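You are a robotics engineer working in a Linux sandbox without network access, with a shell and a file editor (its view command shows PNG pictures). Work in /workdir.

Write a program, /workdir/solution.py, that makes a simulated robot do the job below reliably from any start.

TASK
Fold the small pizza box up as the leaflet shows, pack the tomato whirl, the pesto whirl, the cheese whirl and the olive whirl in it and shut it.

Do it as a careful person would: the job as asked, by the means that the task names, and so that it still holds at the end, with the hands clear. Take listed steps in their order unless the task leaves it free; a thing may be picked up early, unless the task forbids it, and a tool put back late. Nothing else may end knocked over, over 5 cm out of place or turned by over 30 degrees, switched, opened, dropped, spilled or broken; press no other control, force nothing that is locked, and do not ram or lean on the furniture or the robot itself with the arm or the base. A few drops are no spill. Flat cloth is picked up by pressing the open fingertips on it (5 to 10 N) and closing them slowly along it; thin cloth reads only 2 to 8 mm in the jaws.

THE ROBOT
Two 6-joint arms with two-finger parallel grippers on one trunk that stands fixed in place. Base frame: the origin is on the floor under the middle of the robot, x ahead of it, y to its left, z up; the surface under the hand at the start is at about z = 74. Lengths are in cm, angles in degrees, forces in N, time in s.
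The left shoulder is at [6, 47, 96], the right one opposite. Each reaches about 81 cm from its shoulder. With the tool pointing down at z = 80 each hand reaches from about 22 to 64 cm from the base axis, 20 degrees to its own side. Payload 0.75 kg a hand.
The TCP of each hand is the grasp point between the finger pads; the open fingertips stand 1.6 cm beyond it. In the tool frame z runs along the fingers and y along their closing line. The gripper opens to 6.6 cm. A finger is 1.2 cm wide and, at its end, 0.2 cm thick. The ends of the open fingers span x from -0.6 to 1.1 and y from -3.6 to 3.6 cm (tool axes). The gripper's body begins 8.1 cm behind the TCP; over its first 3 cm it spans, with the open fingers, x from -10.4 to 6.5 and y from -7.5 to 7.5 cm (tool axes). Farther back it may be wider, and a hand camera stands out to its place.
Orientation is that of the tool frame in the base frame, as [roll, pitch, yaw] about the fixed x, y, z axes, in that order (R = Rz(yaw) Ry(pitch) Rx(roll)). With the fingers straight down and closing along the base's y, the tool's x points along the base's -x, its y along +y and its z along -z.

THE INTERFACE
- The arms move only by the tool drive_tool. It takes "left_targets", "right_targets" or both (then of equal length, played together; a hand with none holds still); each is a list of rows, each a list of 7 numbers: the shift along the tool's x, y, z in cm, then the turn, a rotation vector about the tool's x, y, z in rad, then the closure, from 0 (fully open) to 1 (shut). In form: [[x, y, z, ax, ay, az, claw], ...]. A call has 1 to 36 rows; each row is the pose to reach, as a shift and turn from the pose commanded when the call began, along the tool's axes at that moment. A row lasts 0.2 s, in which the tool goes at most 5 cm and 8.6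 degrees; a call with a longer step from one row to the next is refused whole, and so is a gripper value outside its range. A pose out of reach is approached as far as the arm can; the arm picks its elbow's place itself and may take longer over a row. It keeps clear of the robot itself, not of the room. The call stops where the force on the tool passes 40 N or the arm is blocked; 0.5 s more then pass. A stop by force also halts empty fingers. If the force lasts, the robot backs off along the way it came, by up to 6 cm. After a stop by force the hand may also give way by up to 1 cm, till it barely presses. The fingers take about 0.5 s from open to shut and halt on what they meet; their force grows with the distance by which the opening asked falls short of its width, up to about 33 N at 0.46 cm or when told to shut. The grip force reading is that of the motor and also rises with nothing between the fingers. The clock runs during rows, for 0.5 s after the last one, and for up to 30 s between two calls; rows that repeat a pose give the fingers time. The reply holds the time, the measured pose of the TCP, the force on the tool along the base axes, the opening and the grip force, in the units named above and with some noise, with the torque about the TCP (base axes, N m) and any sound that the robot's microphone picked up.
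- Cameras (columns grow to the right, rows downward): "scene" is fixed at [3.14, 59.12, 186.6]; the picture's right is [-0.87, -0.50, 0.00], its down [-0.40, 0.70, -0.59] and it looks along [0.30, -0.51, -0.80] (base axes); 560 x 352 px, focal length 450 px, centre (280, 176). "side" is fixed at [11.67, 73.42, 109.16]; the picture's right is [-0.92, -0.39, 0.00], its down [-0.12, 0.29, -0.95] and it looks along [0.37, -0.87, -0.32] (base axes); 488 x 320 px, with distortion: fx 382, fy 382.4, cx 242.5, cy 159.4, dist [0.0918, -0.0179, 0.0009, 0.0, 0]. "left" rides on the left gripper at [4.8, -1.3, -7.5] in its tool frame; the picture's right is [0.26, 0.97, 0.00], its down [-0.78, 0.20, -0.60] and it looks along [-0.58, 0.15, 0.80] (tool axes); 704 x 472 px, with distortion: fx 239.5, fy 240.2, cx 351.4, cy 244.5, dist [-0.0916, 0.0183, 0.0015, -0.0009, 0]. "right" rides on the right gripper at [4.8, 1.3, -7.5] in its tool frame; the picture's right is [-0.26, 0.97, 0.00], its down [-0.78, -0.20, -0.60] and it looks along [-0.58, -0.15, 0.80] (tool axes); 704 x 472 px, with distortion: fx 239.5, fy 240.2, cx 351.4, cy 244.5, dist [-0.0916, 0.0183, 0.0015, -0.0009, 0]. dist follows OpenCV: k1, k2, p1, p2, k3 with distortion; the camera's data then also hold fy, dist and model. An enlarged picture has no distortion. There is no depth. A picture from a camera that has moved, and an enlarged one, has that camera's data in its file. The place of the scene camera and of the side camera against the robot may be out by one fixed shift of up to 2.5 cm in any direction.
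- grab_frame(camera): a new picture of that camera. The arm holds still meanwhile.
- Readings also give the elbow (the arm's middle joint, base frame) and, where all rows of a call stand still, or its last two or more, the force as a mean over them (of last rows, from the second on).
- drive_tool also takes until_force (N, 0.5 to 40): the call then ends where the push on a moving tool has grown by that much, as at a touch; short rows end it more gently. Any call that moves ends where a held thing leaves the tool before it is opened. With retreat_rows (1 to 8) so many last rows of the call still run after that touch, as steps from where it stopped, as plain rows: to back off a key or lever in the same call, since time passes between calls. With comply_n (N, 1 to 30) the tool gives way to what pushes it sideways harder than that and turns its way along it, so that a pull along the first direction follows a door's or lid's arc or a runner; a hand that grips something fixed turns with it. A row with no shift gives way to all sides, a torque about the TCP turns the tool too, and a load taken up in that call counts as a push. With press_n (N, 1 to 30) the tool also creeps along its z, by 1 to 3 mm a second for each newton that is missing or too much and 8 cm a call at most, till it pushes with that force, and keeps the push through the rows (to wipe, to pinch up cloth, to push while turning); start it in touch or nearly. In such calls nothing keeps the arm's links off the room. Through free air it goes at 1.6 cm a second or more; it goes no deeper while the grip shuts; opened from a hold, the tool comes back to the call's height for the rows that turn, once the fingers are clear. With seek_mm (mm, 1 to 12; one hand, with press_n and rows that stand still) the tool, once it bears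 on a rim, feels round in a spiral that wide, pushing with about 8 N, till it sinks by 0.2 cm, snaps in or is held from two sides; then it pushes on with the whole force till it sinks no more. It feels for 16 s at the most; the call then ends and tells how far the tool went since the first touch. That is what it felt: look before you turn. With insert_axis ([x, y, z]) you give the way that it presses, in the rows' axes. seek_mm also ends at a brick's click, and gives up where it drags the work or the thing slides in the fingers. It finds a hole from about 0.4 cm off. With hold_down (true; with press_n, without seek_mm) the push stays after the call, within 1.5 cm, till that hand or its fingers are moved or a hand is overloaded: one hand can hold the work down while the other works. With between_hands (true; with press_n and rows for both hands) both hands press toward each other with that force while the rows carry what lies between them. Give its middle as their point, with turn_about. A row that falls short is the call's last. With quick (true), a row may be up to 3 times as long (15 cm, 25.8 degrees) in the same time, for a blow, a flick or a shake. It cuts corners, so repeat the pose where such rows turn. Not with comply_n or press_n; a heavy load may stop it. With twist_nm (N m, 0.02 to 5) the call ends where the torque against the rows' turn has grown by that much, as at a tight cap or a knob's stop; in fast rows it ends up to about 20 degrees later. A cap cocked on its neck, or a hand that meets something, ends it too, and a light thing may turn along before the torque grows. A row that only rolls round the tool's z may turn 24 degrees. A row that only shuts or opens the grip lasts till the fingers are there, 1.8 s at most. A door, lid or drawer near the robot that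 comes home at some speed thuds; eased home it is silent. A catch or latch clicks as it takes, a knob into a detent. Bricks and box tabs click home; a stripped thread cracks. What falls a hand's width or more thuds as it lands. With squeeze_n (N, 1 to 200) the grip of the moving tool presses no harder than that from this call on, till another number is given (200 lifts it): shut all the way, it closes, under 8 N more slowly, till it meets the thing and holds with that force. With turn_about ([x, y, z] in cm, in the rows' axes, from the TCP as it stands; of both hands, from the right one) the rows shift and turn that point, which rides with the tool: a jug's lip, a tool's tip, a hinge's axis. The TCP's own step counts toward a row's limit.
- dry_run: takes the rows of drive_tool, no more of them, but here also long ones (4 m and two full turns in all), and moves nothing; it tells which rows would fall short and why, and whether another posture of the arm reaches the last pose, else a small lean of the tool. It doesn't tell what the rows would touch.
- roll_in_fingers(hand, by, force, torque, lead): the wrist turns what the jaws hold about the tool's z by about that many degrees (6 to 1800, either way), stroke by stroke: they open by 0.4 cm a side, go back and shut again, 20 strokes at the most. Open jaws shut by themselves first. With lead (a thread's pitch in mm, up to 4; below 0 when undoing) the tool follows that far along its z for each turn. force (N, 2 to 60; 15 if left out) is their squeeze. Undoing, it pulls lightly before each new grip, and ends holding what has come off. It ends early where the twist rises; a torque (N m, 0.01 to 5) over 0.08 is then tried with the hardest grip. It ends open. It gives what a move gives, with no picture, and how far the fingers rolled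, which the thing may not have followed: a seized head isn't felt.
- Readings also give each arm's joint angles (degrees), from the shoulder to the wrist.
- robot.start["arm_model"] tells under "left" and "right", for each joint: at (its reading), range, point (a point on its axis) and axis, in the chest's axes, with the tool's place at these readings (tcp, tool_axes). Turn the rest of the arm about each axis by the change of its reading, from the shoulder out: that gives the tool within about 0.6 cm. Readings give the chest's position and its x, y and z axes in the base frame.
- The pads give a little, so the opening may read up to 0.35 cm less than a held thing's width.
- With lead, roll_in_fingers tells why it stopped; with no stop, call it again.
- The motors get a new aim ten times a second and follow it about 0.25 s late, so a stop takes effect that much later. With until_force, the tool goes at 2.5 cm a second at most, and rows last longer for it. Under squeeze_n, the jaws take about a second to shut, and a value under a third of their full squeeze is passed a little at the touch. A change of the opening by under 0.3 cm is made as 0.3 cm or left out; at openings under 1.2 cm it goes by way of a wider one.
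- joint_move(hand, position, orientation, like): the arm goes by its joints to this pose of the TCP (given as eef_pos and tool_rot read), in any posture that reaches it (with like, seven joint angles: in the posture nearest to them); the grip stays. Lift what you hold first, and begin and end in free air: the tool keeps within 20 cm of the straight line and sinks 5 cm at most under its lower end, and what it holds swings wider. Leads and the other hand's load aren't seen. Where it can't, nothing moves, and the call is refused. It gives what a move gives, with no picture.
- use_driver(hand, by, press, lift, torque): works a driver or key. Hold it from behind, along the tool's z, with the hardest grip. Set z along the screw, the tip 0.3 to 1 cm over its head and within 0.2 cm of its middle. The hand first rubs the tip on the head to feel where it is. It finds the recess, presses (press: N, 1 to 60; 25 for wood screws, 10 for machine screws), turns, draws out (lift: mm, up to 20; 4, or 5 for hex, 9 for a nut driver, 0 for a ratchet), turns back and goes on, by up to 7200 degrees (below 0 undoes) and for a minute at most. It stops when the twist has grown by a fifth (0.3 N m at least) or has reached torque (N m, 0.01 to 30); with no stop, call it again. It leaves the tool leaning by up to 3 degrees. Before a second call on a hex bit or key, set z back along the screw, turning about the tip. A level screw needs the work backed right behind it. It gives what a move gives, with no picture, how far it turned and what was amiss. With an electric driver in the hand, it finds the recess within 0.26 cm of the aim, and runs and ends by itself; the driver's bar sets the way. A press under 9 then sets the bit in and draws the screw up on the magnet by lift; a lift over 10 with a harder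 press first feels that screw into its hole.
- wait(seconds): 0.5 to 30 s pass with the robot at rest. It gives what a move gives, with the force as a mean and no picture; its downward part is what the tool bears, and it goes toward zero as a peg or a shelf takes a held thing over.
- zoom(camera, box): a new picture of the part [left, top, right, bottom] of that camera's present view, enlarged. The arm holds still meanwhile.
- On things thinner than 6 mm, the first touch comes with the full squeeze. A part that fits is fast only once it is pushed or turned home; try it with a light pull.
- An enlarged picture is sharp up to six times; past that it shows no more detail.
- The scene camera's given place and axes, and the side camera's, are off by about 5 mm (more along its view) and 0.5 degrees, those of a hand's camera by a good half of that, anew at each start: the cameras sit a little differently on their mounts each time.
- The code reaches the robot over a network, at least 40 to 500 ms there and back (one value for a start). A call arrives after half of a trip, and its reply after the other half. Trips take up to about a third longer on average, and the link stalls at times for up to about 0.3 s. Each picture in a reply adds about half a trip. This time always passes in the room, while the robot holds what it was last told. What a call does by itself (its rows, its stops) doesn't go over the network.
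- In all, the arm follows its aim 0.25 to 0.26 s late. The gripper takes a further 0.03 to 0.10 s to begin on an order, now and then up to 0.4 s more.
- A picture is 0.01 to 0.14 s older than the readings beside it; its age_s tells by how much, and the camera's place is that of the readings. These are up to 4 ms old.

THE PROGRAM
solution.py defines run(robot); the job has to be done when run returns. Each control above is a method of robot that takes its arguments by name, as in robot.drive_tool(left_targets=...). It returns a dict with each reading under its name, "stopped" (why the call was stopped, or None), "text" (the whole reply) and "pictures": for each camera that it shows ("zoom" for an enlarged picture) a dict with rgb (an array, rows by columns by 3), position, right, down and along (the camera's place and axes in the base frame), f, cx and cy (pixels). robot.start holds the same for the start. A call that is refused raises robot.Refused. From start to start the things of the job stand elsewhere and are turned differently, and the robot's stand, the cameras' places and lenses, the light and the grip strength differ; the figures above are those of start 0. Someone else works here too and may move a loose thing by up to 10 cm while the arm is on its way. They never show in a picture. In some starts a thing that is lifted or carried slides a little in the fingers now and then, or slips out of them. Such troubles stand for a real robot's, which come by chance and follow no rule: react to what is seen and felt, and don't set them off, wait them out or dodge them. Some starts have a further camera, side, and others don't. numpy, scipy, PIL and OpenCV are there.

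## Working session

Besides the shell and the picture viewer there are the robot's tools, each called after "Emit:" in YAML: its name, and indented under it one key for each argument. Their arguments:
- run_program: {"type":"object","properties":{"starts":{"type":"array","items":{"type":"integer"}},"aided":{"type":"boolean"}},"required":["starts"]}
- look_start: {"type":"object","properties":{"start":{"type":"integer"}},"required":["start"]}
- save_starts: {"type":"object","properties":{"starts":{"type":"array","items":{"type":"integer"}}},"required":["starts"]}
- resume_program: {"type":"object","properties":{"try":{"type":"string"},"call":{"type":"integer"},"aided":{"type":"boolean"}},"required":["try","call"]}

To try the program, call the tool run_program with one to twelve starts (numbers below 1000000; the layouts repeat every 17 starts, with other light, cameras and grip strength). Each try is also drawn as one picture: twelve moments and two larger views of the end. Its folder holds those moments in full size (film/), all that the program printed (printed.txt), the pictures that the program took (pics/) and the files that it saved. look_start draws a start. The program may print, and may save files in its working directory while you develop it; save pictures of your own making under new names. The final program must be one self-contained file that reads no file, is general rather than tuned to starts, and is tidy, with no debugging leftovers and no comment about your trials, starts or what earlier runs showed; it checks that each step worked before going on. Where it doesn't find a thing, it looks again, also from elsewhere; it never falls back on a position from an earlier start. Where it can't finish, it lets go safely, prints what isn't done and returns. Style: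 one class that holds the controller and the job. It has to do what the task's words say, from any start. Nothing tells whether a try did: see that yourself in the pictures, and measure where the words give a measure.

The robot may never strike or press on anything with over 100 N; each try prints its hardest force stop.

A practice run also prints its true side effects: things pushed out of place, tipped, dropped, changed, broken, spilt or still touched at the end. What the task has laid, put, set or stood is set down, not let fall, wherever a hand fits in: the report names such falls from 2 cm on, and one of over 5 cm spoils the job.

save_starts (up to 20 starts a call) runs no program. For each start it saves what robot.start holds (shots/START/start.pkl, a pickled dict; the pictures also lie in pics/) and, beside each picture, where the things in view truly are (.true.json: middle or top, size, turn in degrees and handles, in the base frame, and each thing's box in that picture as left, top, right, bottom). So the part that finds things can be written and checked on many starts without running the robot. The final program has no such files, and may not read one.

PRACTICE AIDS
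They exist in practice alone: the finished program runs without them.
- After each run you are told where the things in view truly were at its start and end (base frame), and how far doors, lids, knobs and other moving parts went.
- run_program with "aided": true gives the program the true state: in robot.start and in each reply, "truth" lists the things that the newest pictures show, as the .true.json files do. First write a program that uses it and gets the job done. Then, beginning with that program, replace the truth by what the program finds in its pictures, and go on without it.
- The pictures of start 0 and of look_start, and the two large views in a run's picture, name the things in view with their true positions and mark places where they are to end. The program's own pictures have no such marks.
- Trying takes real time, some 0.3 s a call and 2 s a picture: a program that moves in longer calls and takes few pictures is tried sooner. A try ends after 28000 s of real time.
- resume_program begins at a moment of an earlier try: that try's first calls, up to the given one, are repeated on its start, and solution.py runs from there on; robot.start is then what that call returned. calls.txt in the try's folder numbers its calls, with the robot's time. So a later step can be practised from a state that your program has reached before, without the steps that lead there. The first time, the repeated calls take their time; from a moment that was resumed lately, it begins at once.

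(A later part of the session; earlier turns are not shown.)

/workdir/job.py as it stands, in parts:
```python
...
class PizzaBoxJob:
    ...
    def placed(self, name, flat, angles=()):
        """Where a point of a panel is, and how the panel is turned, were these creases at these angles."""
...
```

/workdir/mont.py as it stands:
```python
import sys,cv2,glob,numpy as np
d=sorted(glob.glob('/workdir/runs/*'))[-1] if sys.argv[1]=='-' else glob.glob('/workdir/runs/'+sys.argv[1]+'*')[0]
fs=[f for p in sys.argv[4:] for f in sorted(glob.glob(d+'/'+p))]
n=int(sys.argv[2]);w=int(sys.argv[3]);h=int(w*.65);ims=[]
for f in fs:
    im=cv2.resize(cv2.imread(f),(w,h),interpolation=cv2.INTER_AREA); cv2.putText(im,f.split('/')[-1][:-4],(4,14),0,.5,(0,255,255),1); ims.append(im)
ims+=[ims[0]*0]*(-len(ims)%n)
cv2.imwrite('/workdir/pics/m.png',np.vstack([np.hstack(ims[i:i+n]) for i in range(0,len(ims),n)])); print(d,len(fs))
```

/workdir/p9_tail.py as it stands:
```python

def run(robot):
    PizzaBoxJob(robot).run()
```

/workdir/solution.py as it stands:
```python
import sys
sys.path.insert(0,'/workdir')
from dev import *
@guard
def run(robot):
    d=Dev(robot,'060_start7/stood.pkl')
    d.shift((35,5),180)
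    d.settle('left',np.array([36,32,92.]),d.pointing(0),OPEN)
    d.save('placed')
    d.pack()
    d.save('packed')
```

Emit:
resume_program:
  try: "060_start7"
  call: 527
  aided: true

```text
start 7: the program ran to its end; ended at 1198 s after 45 calls; force stops 0; side effects: none; picture: runs/063_start7/film.png
truly, at the start (base frame, cm): small pizza box middle [41.1, 7.8, 74.1], turned -177.0 degrees; tomato whirl middle [35.7, -35.6, 75.5], turned -81.0 degrees; small pizza box inside top [41.1, 7.7, 74.3], turned -177.0 degrees; pesto whirl middle [37.1, -44.1, 75.5], turned -11.0 degrees; cheese whirl middle [44.2, -34.2, 75.5], turned 59.0 degrees; olive whirl middle [45.6, -42.7, 75.5], turned 129.0 degrees; small pizza box right back ear middle [31.0, -3.9, 74.1], turned to 0.0 degrees (shut 90.0, open 0.0); small pizza box right side middle [30.4, 7.3, 74.1], turned to -0.0 degrees (shut 90.0, open 0.0); small pizza box back wall middle [41.7, -3.4, 74.1], turned to -0.0 degrees (shut 90.0, open 0.0); small pizza box right lid wing middle [32.6, -14.9, 74.1], turned to 0.0 degrees (shut 90.0, open 0.0); small pizza box lid middle [42.2, -14.1, 74.1], turned to 0.0 degrees (shut 90.0, open 0.0); small pizza box right front ear middle [29.8, 18.5, 74.1], turned to -0.0 degrees (shut 90.0, open 0.0); small pizza box left back ear middle [52.4, -2.8, 74.1], turned to 0.0 degrees (shut 90.0, open 0.0); small pizza box front wall middle [40.5, 19.0, 74.1], turned to -0.0 degrees (shut 90.0, open 0.0); small pizza box left side middle [51.8, 8.4, 74.1], turned to -0.0 degrees (shut 90.0, open 0.0); small baking tray middle [40.7, -39.2, 74.5], turned -81.0 degrees
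truly, at the end (base frame, cm): small pizza box middle [35.1, 4.7, 74.1], turned 179.0 degrees; tomato whirl middle [32.8, 2.4, 75.4], turned -73.0 degrees; small pizza box inside top [35.1, 4.5, 74.3], turned 179.0 degrees; pesto whirl middle [38.8, 2.6, 75.4], turned -17.0 degrees; cheese whirl middle [44.2, -34.2, 75.5], turned 59.0 degrees; olive whirl middle [45.6, -42.7, 75.5], turned 129.0 degrees; small pizza box left side middle [43.3, 4.6, 76.7], turned to 89.0 degrees (shut 90.0, open 0.0); small pizza box left back ear middle [40.3, -3.5, 76.7], turned to 93.1 degrees (shut 90.0, open 0.0); small pizza box wall top middle [35.2, 13.1, 79.3], turned to 86.9 degrees (shut 90.0, open 0.0); small pizza box right back ear middle [29.6, -3.5, 76.7], turned to 90.7 degrees (shut 90.0, open 0.0); small pizza box left front ear middle [40.4, 13.0, 76.8], turned to 89.6 degrees (shut 90.0, open 0.0); small pizza box inner wall middle [35.1, 12.7, 76.8], turned to 92.3 degrees (shut 90.0, open 0.0); small pizza box back wall middle [34.9, -6.2, 75.5], turned to 30.7 degrees (shut 90.0, open 0.0); small pizza box front wall middle [35.2, 13.4, 76.7], turned to 89.4 degrees (shut 90.0, open 0.0); small pizza box right side middle [26.9, 4.8, 76.7], turned to 89.1 degrees (shut 90.0, open 0.0); small pizza box right front ear middle [29.9, 13.1, 76.7], turned to 89.6 degrees (shut 90.0, open 0.0)
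truly, parts that move: small pizza box right back ear turns from 90 (shut) to 0 (open) degrees: 0 at the start, 0 to 90.7 on the way, 90.7 at the end; small pizza box right side turns from 90 (shut) to 0 (open) degrees: -0 at the start, -0 to 89.1 on the way, 89.1 at the end; small pizza box back wall turns from 90 (shut) to 0 (open) degrees: -0 at the start, -0 to 32.9 on the way, 30.7 at the end; small pizza box right lid wing turns from 90 (shut) to 0 (open) degrees: 0 at the start, 0 to 86.1 on the way, 86.1 at the end; small pizza box lid turns from 90 (shut) to 0 (open) degrees: 0 at the start, -0.7 to 0 on the way, -0.7 at the end; small pizza box right front ear turns from 90 (shut) to 0 (open) degrees: -0 at the start, -0 to 89.6 on the way, 89.6 at the end; small pizza box left back ear turns from 90 (shut) to 0 (open) degrees: 0 at the start, 0 to 93.2 on the way, 93.1 at the end; small pizza box front wall turns from 90 (shut) to 0 (open) degrees: -0 at the start, -0 to 89.5 on the way, 89.4 at the end
```

```bash
cd /workdir && ./lg2 | sed 's/[lr]be=[0-9]* *//g; s/to=8. //; s/in=91 //; s/[lr]w=8. //g; s/to=8.\/8. //'; python3 mont.py - 4 400 'w*.jpg' 'v5[4-9]*.jpg'
```

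```text
/workdir/runs/063_start7/
 529 look l ok 53/144 s2 box 37.0,8.9,178 err(0.4,-0.1,0) /93
 532 hold l at [-0.04 -8.22 2.48] err [-0.04 0.06 -0.02] w 0.88/0.6 gf 14 F [-1 1 6] | 36.6,8.7,178 in=93 fl=70
 533 moved l at [0.06 -8.17 2.71] err [0.06 0.11 0.21] w 0.88/0.6 gf 13 F [-9 12 2] | 34.4,4.9,180 in=93 fl=70
SAVED placed at call 536
 538 whirls tom 1.07 [0.6 0.1] | che 1.03 [0.6 0. ] | pes 0.99 [0.6 0.3] | oli 0.89 [0.4 0.2]
lean 0 turn 35.824395722917416
 540 whirls tom 1.07 [0.5 0.1] | pes 0.94 [0.4 0.2] | che 0.90 [0.6 -0.1]
 543 grip r at [-0.96 40.5 0.84] err [0.2 -0.04 -0.16] w 4.87/0.0 gf 4 F [-3 -2 4] | 34.4,4.9,180 ba=32 in=92 fl=70
 545 way r at [-14.14 7.94 8.38] err [-0.14 -0.06 0.38] w 4.87/0.0 gf 4 F [-14 -14 2] | 34.4,4.9,180 ba=32 in=92 lw=88
 547 look r ok 55/126 s6 box 35.0,4.8,180 err(0.6,-0.1,-0) rw=90/86 /93
 550 put r at [2.22 2.5 0.95] err [-0.08 0. 0.05] w 4.87/0.0 gf 2 F [2 4 4] | 34.4,4.9,180 ba=32 in=92
 552 look r ok 68/153 s1 box 34.9,4.8,179 err(0.5,-0.1,-1) rw=90/86 /93
 553 whirls tom 0.89 [0.4 -0.1]
 556 whirls che 1.05 [0. -0.1] | pes 1.00 [0.1 0.2] | oli 0.90 [-0.1 0.1]
lean 5 turn 50.6444321450568
 558 whirls pes 1.02 [-0. -0.] | che 0.80 [0. -0.4] | oli 0.74 [-0.2 -0.4]
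 561 grip r at [-2.42 49.08 0.81] err [0.24 0.16 -0.19] w 5.0/0.0 gf 4 F [-5 0 3] | 34.4,4.9,180 in=92 fl=70
 563 way r at [-13.89 7.98 8.28] err [0.11 -0.02 0.28] w 5.0/0.0 gf 3 F [-16 -18 0] | 34.4,4.9,180 ba=32 in=92 lw=88
 565 look r ok 28/88 s1 box 35.0,4.8,179 err(0.6,-0.1,-1) /93
 569 put r at [-4. 2.41 0.87] err [-0.1 -0.09 -0.03] w 4.99/0.0 gf 3 F [0 3 6] | 34.6,4.9,180 ba=31 in=92 lw=88
 571 look r ok 48/136 s2 box 35.3,4.8,179 err(0.2,0.1,-0) /93 lw=83/88
 572 whirls tom 0.89 [0.1 -0.1] | pes 0.81 [0.1 -0. ]
Traceback (most recent call last):
 File "/workdir/dev.py", line 59, in run
 try: f(robot)
 File "solution.py", line 10, in run
 d.pack()
 File "/workdir/job.py", line 1172, in pack
 self.move("right", self.goal(self.spot(*place, 21)))
 File "/workdir/job.py", line 232, in move
 queue = self.steps(hand, self.plan(hand, goals, step, turn, hold))
 File "/workdir/job.py", line 205, in plan
 raise Stuck(f"the {hand} hand can't reach {np.round(at, 1)}")
job.Stuck: the right hand can't reach [39.1 2.2 95.1]

/workdir/runs/063_start7 10
```

View /workdir/pics/m.png

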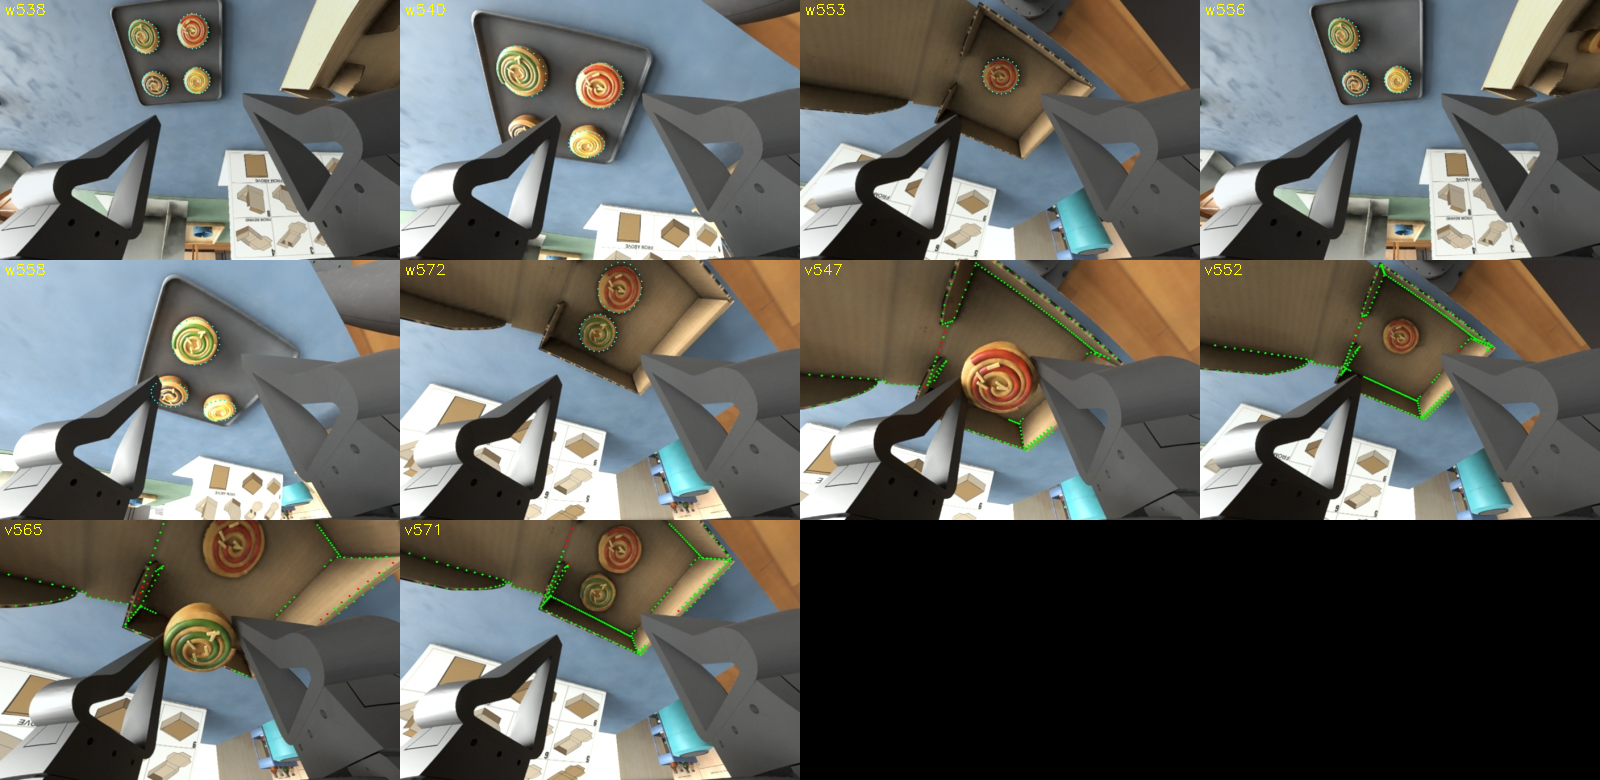

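```bash
cd /workdir
for r in 051 053; do sed -n '5,40p' runs/${r}_start7/solution.py; done; sed -n '/def roll_front/,/return/p' p4_job.py | head -3 >/dev/null; for r in 050 051; do cut -c1-230 runs/${r}_start7/log.txt | sed 's/ err \[[^]]*\]//; s/[lr]be=[-0-9]* *//g; s/  */ /g; s/\[ /[/g'; done; cut -c1-230 runs/053_start7/log.txt | sed 's/ err \[[^]]*\]//; s/[lr]be=[-0-9]* *//g; s/  */ /g; s/\[ /[/g'
```

```text
def run(robot):
    d=Dev(robot,'050_start7/top.pkl')
    job=SimpleNamespace(hand='left',panel='front',at=(0,-8.65),outer=1)
    d.roll_front(job)
    d.move('left',d.goal(gap=0.5),hold=3); d.note('pinch','left')
    d.save('pinch')
    d.move('left', d.astride(job, (2, 1.5), (-1, 1.5), rest=2), d.astride(job, (2, 10), (-1, 10)))
    d.note('free','left')
    d.save('front')
def run(robot):
    d=Dev(robot,'051_start7/pinch.pkl')
    job=SimpleNamespace(hand='left',panel='front',at=(0,-8.65),outer=1)
    d.state[PLACE]+=d.way(0,1.1)
    for inner,outer,press in [((2.2,3.6),(-0.2,3.4),0),((2.9,2.6),(-0.2,2.6),3),((2.9,1),(-0.9,1.7),3)]:
        d.move('left',d.astride(job,inner,outer,(0,press)),step=0.6,hold=2); d.note('in','left')
    for u,roll in zip(np.linspace(2.6,0.7,8),np.linspace(11,-1,8)):
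        r=np.radians(roll); z=1.0+(2.6-u)*0.1
        w=(u+0.15)*np.cos(r)+(5.25-z)*np.sin(max(r,0))
        d.move('left',d.jaws(job,u,roll,w,z,gap=w-0.3),hold=2); d.note('in','left')
    d.move('left',d.goal(gap=0.3),hold=3); d.note('pinch','left')
    d.save('pinch')
    d.move('left', d.astride(job, (2, 1.5), (-1, 1.5), rest=2), d.astride(job, (2, 10), (-1, 10)))
    d.note('free','left')
    d.save('front')
 237 top l at [-0.11 -11.57 6.14] w 6.6/6.6 gf 0 F [-10 6 4] | 38.7,15.5,186 rs=72 rfe=77 fr=27 ls=72 to=32 lfe=78 in=13
 238 top l at [0.03 -11.09 6.1 ] w 6.6/6.6 gf 0 F [-9 6 5] | 38.7,15.5,186 rs=72 rfe=77 fr=30 ls=72 to=34 lfe=78 in=14
 239 top l at [0.02 -10.58 5.86] w 6.6/6.6 gf 0 F [-12 8 5] | 38.7,15.5,186 rs=72 rfe=77 fr=34 ls=72 to=36 lfe=78 in=14
 240 top l at [0.13 -10.17 5.61] w 6.6/6.6 gf 0 F [-10 10 7] | 38.7,15.5,186 rs=72 rfe=77 fr=39 ls=72 to=37 lfe=78 in=14
 241 top l at [0.22 -9.95 5.36] w 6.6/6.6 gf 0 F [-16 17 14] | 38.7,15.5,186 rs=72 rfe=77 fr=40 ls=72 to=39 lfe=78 in=13
 242 top l at [0.14 -9.95 5.11] w 6.6/6.6 gf 0 F [-17 22 19] | 38.7,15.4,186 rs=72 rfe=77 fr=36 ls=72 to=59 lfe=78 in=13
 243 top l at [0.08 -9.89 4.44] w 6.6/6.6 gf 0 F [-16 24 18] | 38.8,15.4,186 rs=73 rfe=78 fr=28 ls=72 to=103 lfe=78 in=6
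 244 free l at [-0.05 -13.04 10.3 ] w 6.59/6.6 gf 0 F [-2 0 -9] | 38.8,15.4,186 rs=73 rfe=77 fr=27 ls=72 to=52 lfe=78 in=10
SAVED top at call 244
 247 over l at [-0.04 -18.24 2.99] w 4.52/4.5 gf 0 F [-9 2 7] | 38.8,15.4,186 rs=73 rfe=77 fr=27 ls=72 to=52 lfe=78 in=10
 248 over l at [0.02 -15.86 3.04] w 4.52/4.5 gf 0 F [-9 1 6] | 38.8,15.4,186 rs=73 rfe=77 fr=27 ls=72 to=52 lfe=78 in=10
 249 over l at [-0.03 -13.68 4.37] w 4.2/4.3 gf 0 F [-9 1 6] | 38.8,15.4,186 rs=73 rfe=77 fr=33 ls=72 to=62 lfe=78 in=13
 250 over l at [-0.05 -10.82 5.1 ] w 4.25/4.2 gf 1 F [-7 3 6] | 38.8,15.4,186 rs=73 rfe=77 fr=51 ls=72 to=67 lfe=78 in=14
 251 over l at [-0.03 -9.44 5.19] w 3.72/3.7 gf 1 F [-9 5 8] | 38.8,15.4,186 rs=72 rfe=83 fr=72 ls=72 to=53 lfe=83 in=13
 252 over l at [-0.23 -8.45 6.28] w 6.17/6.1 gf 1 F [6 3 -10] | 38.8,15.4,186 rs=72 rfe=88 fr=79 ls=72 to=48 lfe=88 in=13
 253 over l at [-0.06 -8.12 5.67] w 5.84/5.9 gf 1 F [-4 5 -7] | 38.8,15.4,186 rs=72 rfe=87 fr=76 ls=73 to=54 lfe=87 in=14
 254 over l at [-0.13 -7.81 5.29] w 5.61/5.5 gf 1 F [-3 2 -2] | 38.8,15.4,186 rs=74 rfe=95 fr=77 ls=75 to=61 lfe=95 in=18
 255 over l at [-0.12 -7.45 5.06] w 5.16/5.0 gf 4 F [-4 1 3] | 38.8,15.4,186 rs=77 rfe=104 fr=81 ls=77 to=63 lfe=104 in=22
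 256 over l at [-0.02 -7.47 3.82] w 4.67/4.5 gf 2 F [-4 2 11] | 38.8,15.4,186 rs=92 rfe=110 fr=80 ls=92 to=84 lfe=109 in=25
 257 over l at [-0.03 -7.34 4.04] w 4.29/3.7 gf 12 F [-4 1 20] | 38.8,15.4,186 rs=92 rfe=108 fr=80 ls=92 to=79 lfe=107 in=31
 258 over l at [0.01 -7.14 3.91] w 3.76/3.0 gf 15 F [-12 3 25] | 38.8,15.4,186 rs=92 rfe=106 fr=86 ls=92 to=38 lfe=106 in=81
 259 over l at [-0.04 -6.94 3.79] w 3.45/2.4 gf 20 F [-14 6 30] | 38.8,15.4,186 rs=92 rfe=106 fr=91 ls=92 to=23 lfe=106 in=100
 !! 260 ['stopped in row 3 (left hand): the force on the tool passed its limit at 40 N (the readings are from after the ']
 260 over l at [-0.1 -6.97 3.66] w 3.54/1.7 gf 2 F [6 -3 1] | 38.8,15.4,186 rs=85 rfe=93 fr=90 ls=85 to=48 lfe=93 in=79
 261 pinch l at [-0.21 -7.03 3.7 ] w 1.59/0.5 gf 13 F [2 -1 -1] | 39.0,14.4,186 rs=86 rfe=90 fr=89 ls=86 to=52 lfe=90 in=106
SAVED pinch at call 261
 262 free l at [-0.03 -8.28 10.08] w 2.89/3.0 gf 0 F [-2 1 -8] | 38.7,16.3,186 rs=78 rfe=78 fr=52 ls=79 to=44 lfe=79 in=59
SAVED front at call 262
 247 over l at [-0.03 -18.28 2.96] w 4.52/4.5 gf 0 F [-9 1 6] | 38.8,15.4,186 rs=73 rfe=77 fr=27 ls=72 to=52 lfe=78 in=10
 248 over l at [-0.04 -14.85 3.17] w 4.52/4.5 gf 0 F [-8 -2 7] | 38.8,15.4,186 rs=73 rfe=77 fr=27 ls=72 to=52 lfe=78 in=10
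 249 over l at [-0.08 -13.31 4.01] w 4.52/4.6 gf 0 F [-5 2 6] | 38.8,15.4,186 rs=73 rfe=77 fr=33 ls=72 to=61 lfe=78 in=13
 250 over l at [-0.01 -10.92 5.11] w 4.85/4.9 gf 0 F [8 3 -10] | 38.8,15.4,186 rs=73 rfe=77 fr=47 ls=72 to=66 lfe=78 in=15
 251 over l at [-0.01 -9.07 6.22] w 6.21/6.1 gf 1 F [-4 6 -10] | 38.8,15.4,186 rs=72 rfe=82 fr=70 ls=72 to=53 lfe=82 in=13
 252 over l at [0.01 -8.54 6.09] w 5.77/5.8 gf 1 F [-5 6 -9] | 38.8,15.4,186 rs=72 rfe=86 fr=77 ls=72 to=50 lfe=85 in=13
 253 over l at [-0.09 -8.12 5.38] w 5.23/5.1 gf 1 F [-3 2 -5] | 38.8,15.4,186 rs=74 rfe=92 fr=76 ls=74 to=59 lfe=91 in=16
 254 over l at [-0.11 -7.61 5.11] w 4.86/4.6 gf 3 F [1 0 3] | 38.8,15.4,186 rs=77 rfe=102 fr=81 ls=77 to=63 lfe=102 in=20
 255 over l at [-0.19 -7.25 4.98] w 4.49/4.1 gf 9 F [-4 0 11] | 38.8,15.4,186 rs=81 rfe=110 fr=84 ls=81 to=64 lfe=110 in=25
 256 over l at [-0.12 -7.84 4.94] w 4.67/4.5 gf 4 F [2 -1 6] | 38.8,15.4,186 rs=81 rfe=97 fr=77 ls=82 to=70 lfe=95 in=21
 257 over l at [-0.16 -7.41 4.6 ] w 4.38/4.2 gf 4 F [-3 1 5] | 38.8,15.4,186 rs=85 rfe=105 fr=83 ls=85 to=72 lfe=103 in=24
 258 over l at [-0.08 -7.6 4.43] w 4.31/4.4 gf 3 F [5 0 8] | 38.8,15.4,186 rs=85 rfe=104 fr=82 ls=85 to=74 lfe=102 in=21
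 259 over l at [-0.04 -7.15 4.01] w 4.18/4.1 gf 5 F [-2 2 2] | 38.8,15.4,186 rs=90 rfe=110 fr=88 ls=90 to=80 lfe=107 in=21
 260 over l at [-0.1 -7.11 4.1 ] w 3.9/3.8 gf 2 F [-14 10 22] | 38.8,15.4,186 rs=92 rfe=110 fr=89 ls=91 to=80 lfe=107 in=25
 !! 261 ['stopped in row 5 (left hand): the force on the tool passed its limit at 40 N (the readings are from after the ']
 261 over l at [-0.17 -6.94 4.15] w 3.94/3.1 gf 3 F [6 -5 -1] | 38.8,15.4,186 rs=91 rfe=100 fr=88 ls=88 to=79 lfe=92 in=31
 262 pinch l at [-0.22 -7.03 4.06] w 1.33/0.5 gf 18 F [9 -6 1] | 38.9,14.3,185 rs=90 rfe=90 fr=90 ls=90 to=98 lfe=90 in=60
SAVED pinch at call 262
 263 free l at [-0.06 -8.02 10.37] w 3.07/3.0 gf 0 F [3 -3 -6] | 38.5,16.6,186 rs=78 rfe=78 fr=51 ls=79 to=54 lfe=79 in=30
SAVED front at call 263
 263 in l at [-0.13 -7.7 3.87] w 2.4/2.4 gf 2 F [-10 9 6] | 38.8,14.3,185 rs=89 fr=89 ls=89 to=90 in=43
 264 in l at [0.01 -7.45 2.72] w 3.01/3.1 gf 3 F [-5 6 5] | 38.8,14.3,186 rs=89 fr=88 ls=89 to=89 in=54
 265 in l at [0.1 -7.66 1.36] w 3.9/3.9 gf 2 F [-5 4 4] | 38.8,14.7,186 rs=89 fr=88 ls=89 to=87 in=62
 266 in l at [0.09 -7.77 1.47] w 3.18/3.2 gf 3 F [-6 5 -4] | 38.9,14.4,186 rs=90 fr=89 ls=90 to=94 in=63
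 267 in l at [-0.04 -7.84 1.66] w 2.87/2.8 gf 1 F [10 -10 0] | 38.9,14.5,186 rs=89 fr=90 ls=89 to=89 in=67
 268 in l at [-0.03 -7.89 1.65] w 2.29/2.4 gf 10 F [10 -9 -4] | 39.0,14.5,186 rs=89 fr=90 ls=89 to=88 in=74
 269 in l at [-0.05 -7.93 1.66] w 2.16/2.1 gf 6 F [8 -8 0] | 39.0,14.4,186 rs=89 fr=89 ls=89 to=88 in=76
 270 in l at [-0.08 -7.97 1.71] w 1.79/1.7 gf 7 F [10 -8 0] | 39.0,14.3,186 rs=88 fr=89 ls=88 to=79 in=88
 271 in l at [-0.15 -8.03 1.72] w 1.41/1.3 gf 7 F [4 -3 0] | 39.0,14.2,186 rs=88 fr=89 ls=88 to=72 in=100
 272 in l at [-0.08 -8.14 1.6 ] w 0.89/0.9 gf 8 F [9 -7 0] | 39.0,14.1,186 rs=88 fr=90 ls=88 to=73 in=107
 273 in l at [-0.11 -8.2 1.6 ] w 0.87/0.5 gf 13 F [11 -10 0] | 39.0,14.1,186 rs=88 fr=90 ls=88 to=73 in=107
 274 pinch l at [-0.02 -8.29 1.63] w 0.84/0.3 gf 22 F [12 -9 0] | 39.0,14.2,186 rs=88 fr=90 ls=88 to=73 in=107
SAVED pinch at call 274
 275 free l at [0.1 -8.25 10.23] w 3.04/3.0 gf 0 F [-2 2 -9] | 38.9,14.4,186 rs=88 fr=90 ls=88 to=75 in=104
SAVED front at call 275
```

```bash
cd /workdir && ls && cat build.sh
```

```text
__pycache__
build.sh
dev.py
job.py
lg
lg2
mont.py
old
outl.npy
p0_head.py
p1_arm.py
p2_box.py
p3_see.py
p4_job.py
p5_pack.py
p9_tail.py
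pics
runs
shots
solution.py
start0
t1.py
t2.py
t3.py
cd /workdir; cat p0_head.py p1_arm.py p2_box.py p3_see.py p4_job.py p5_pack.py p9_tail.py > job.py
```

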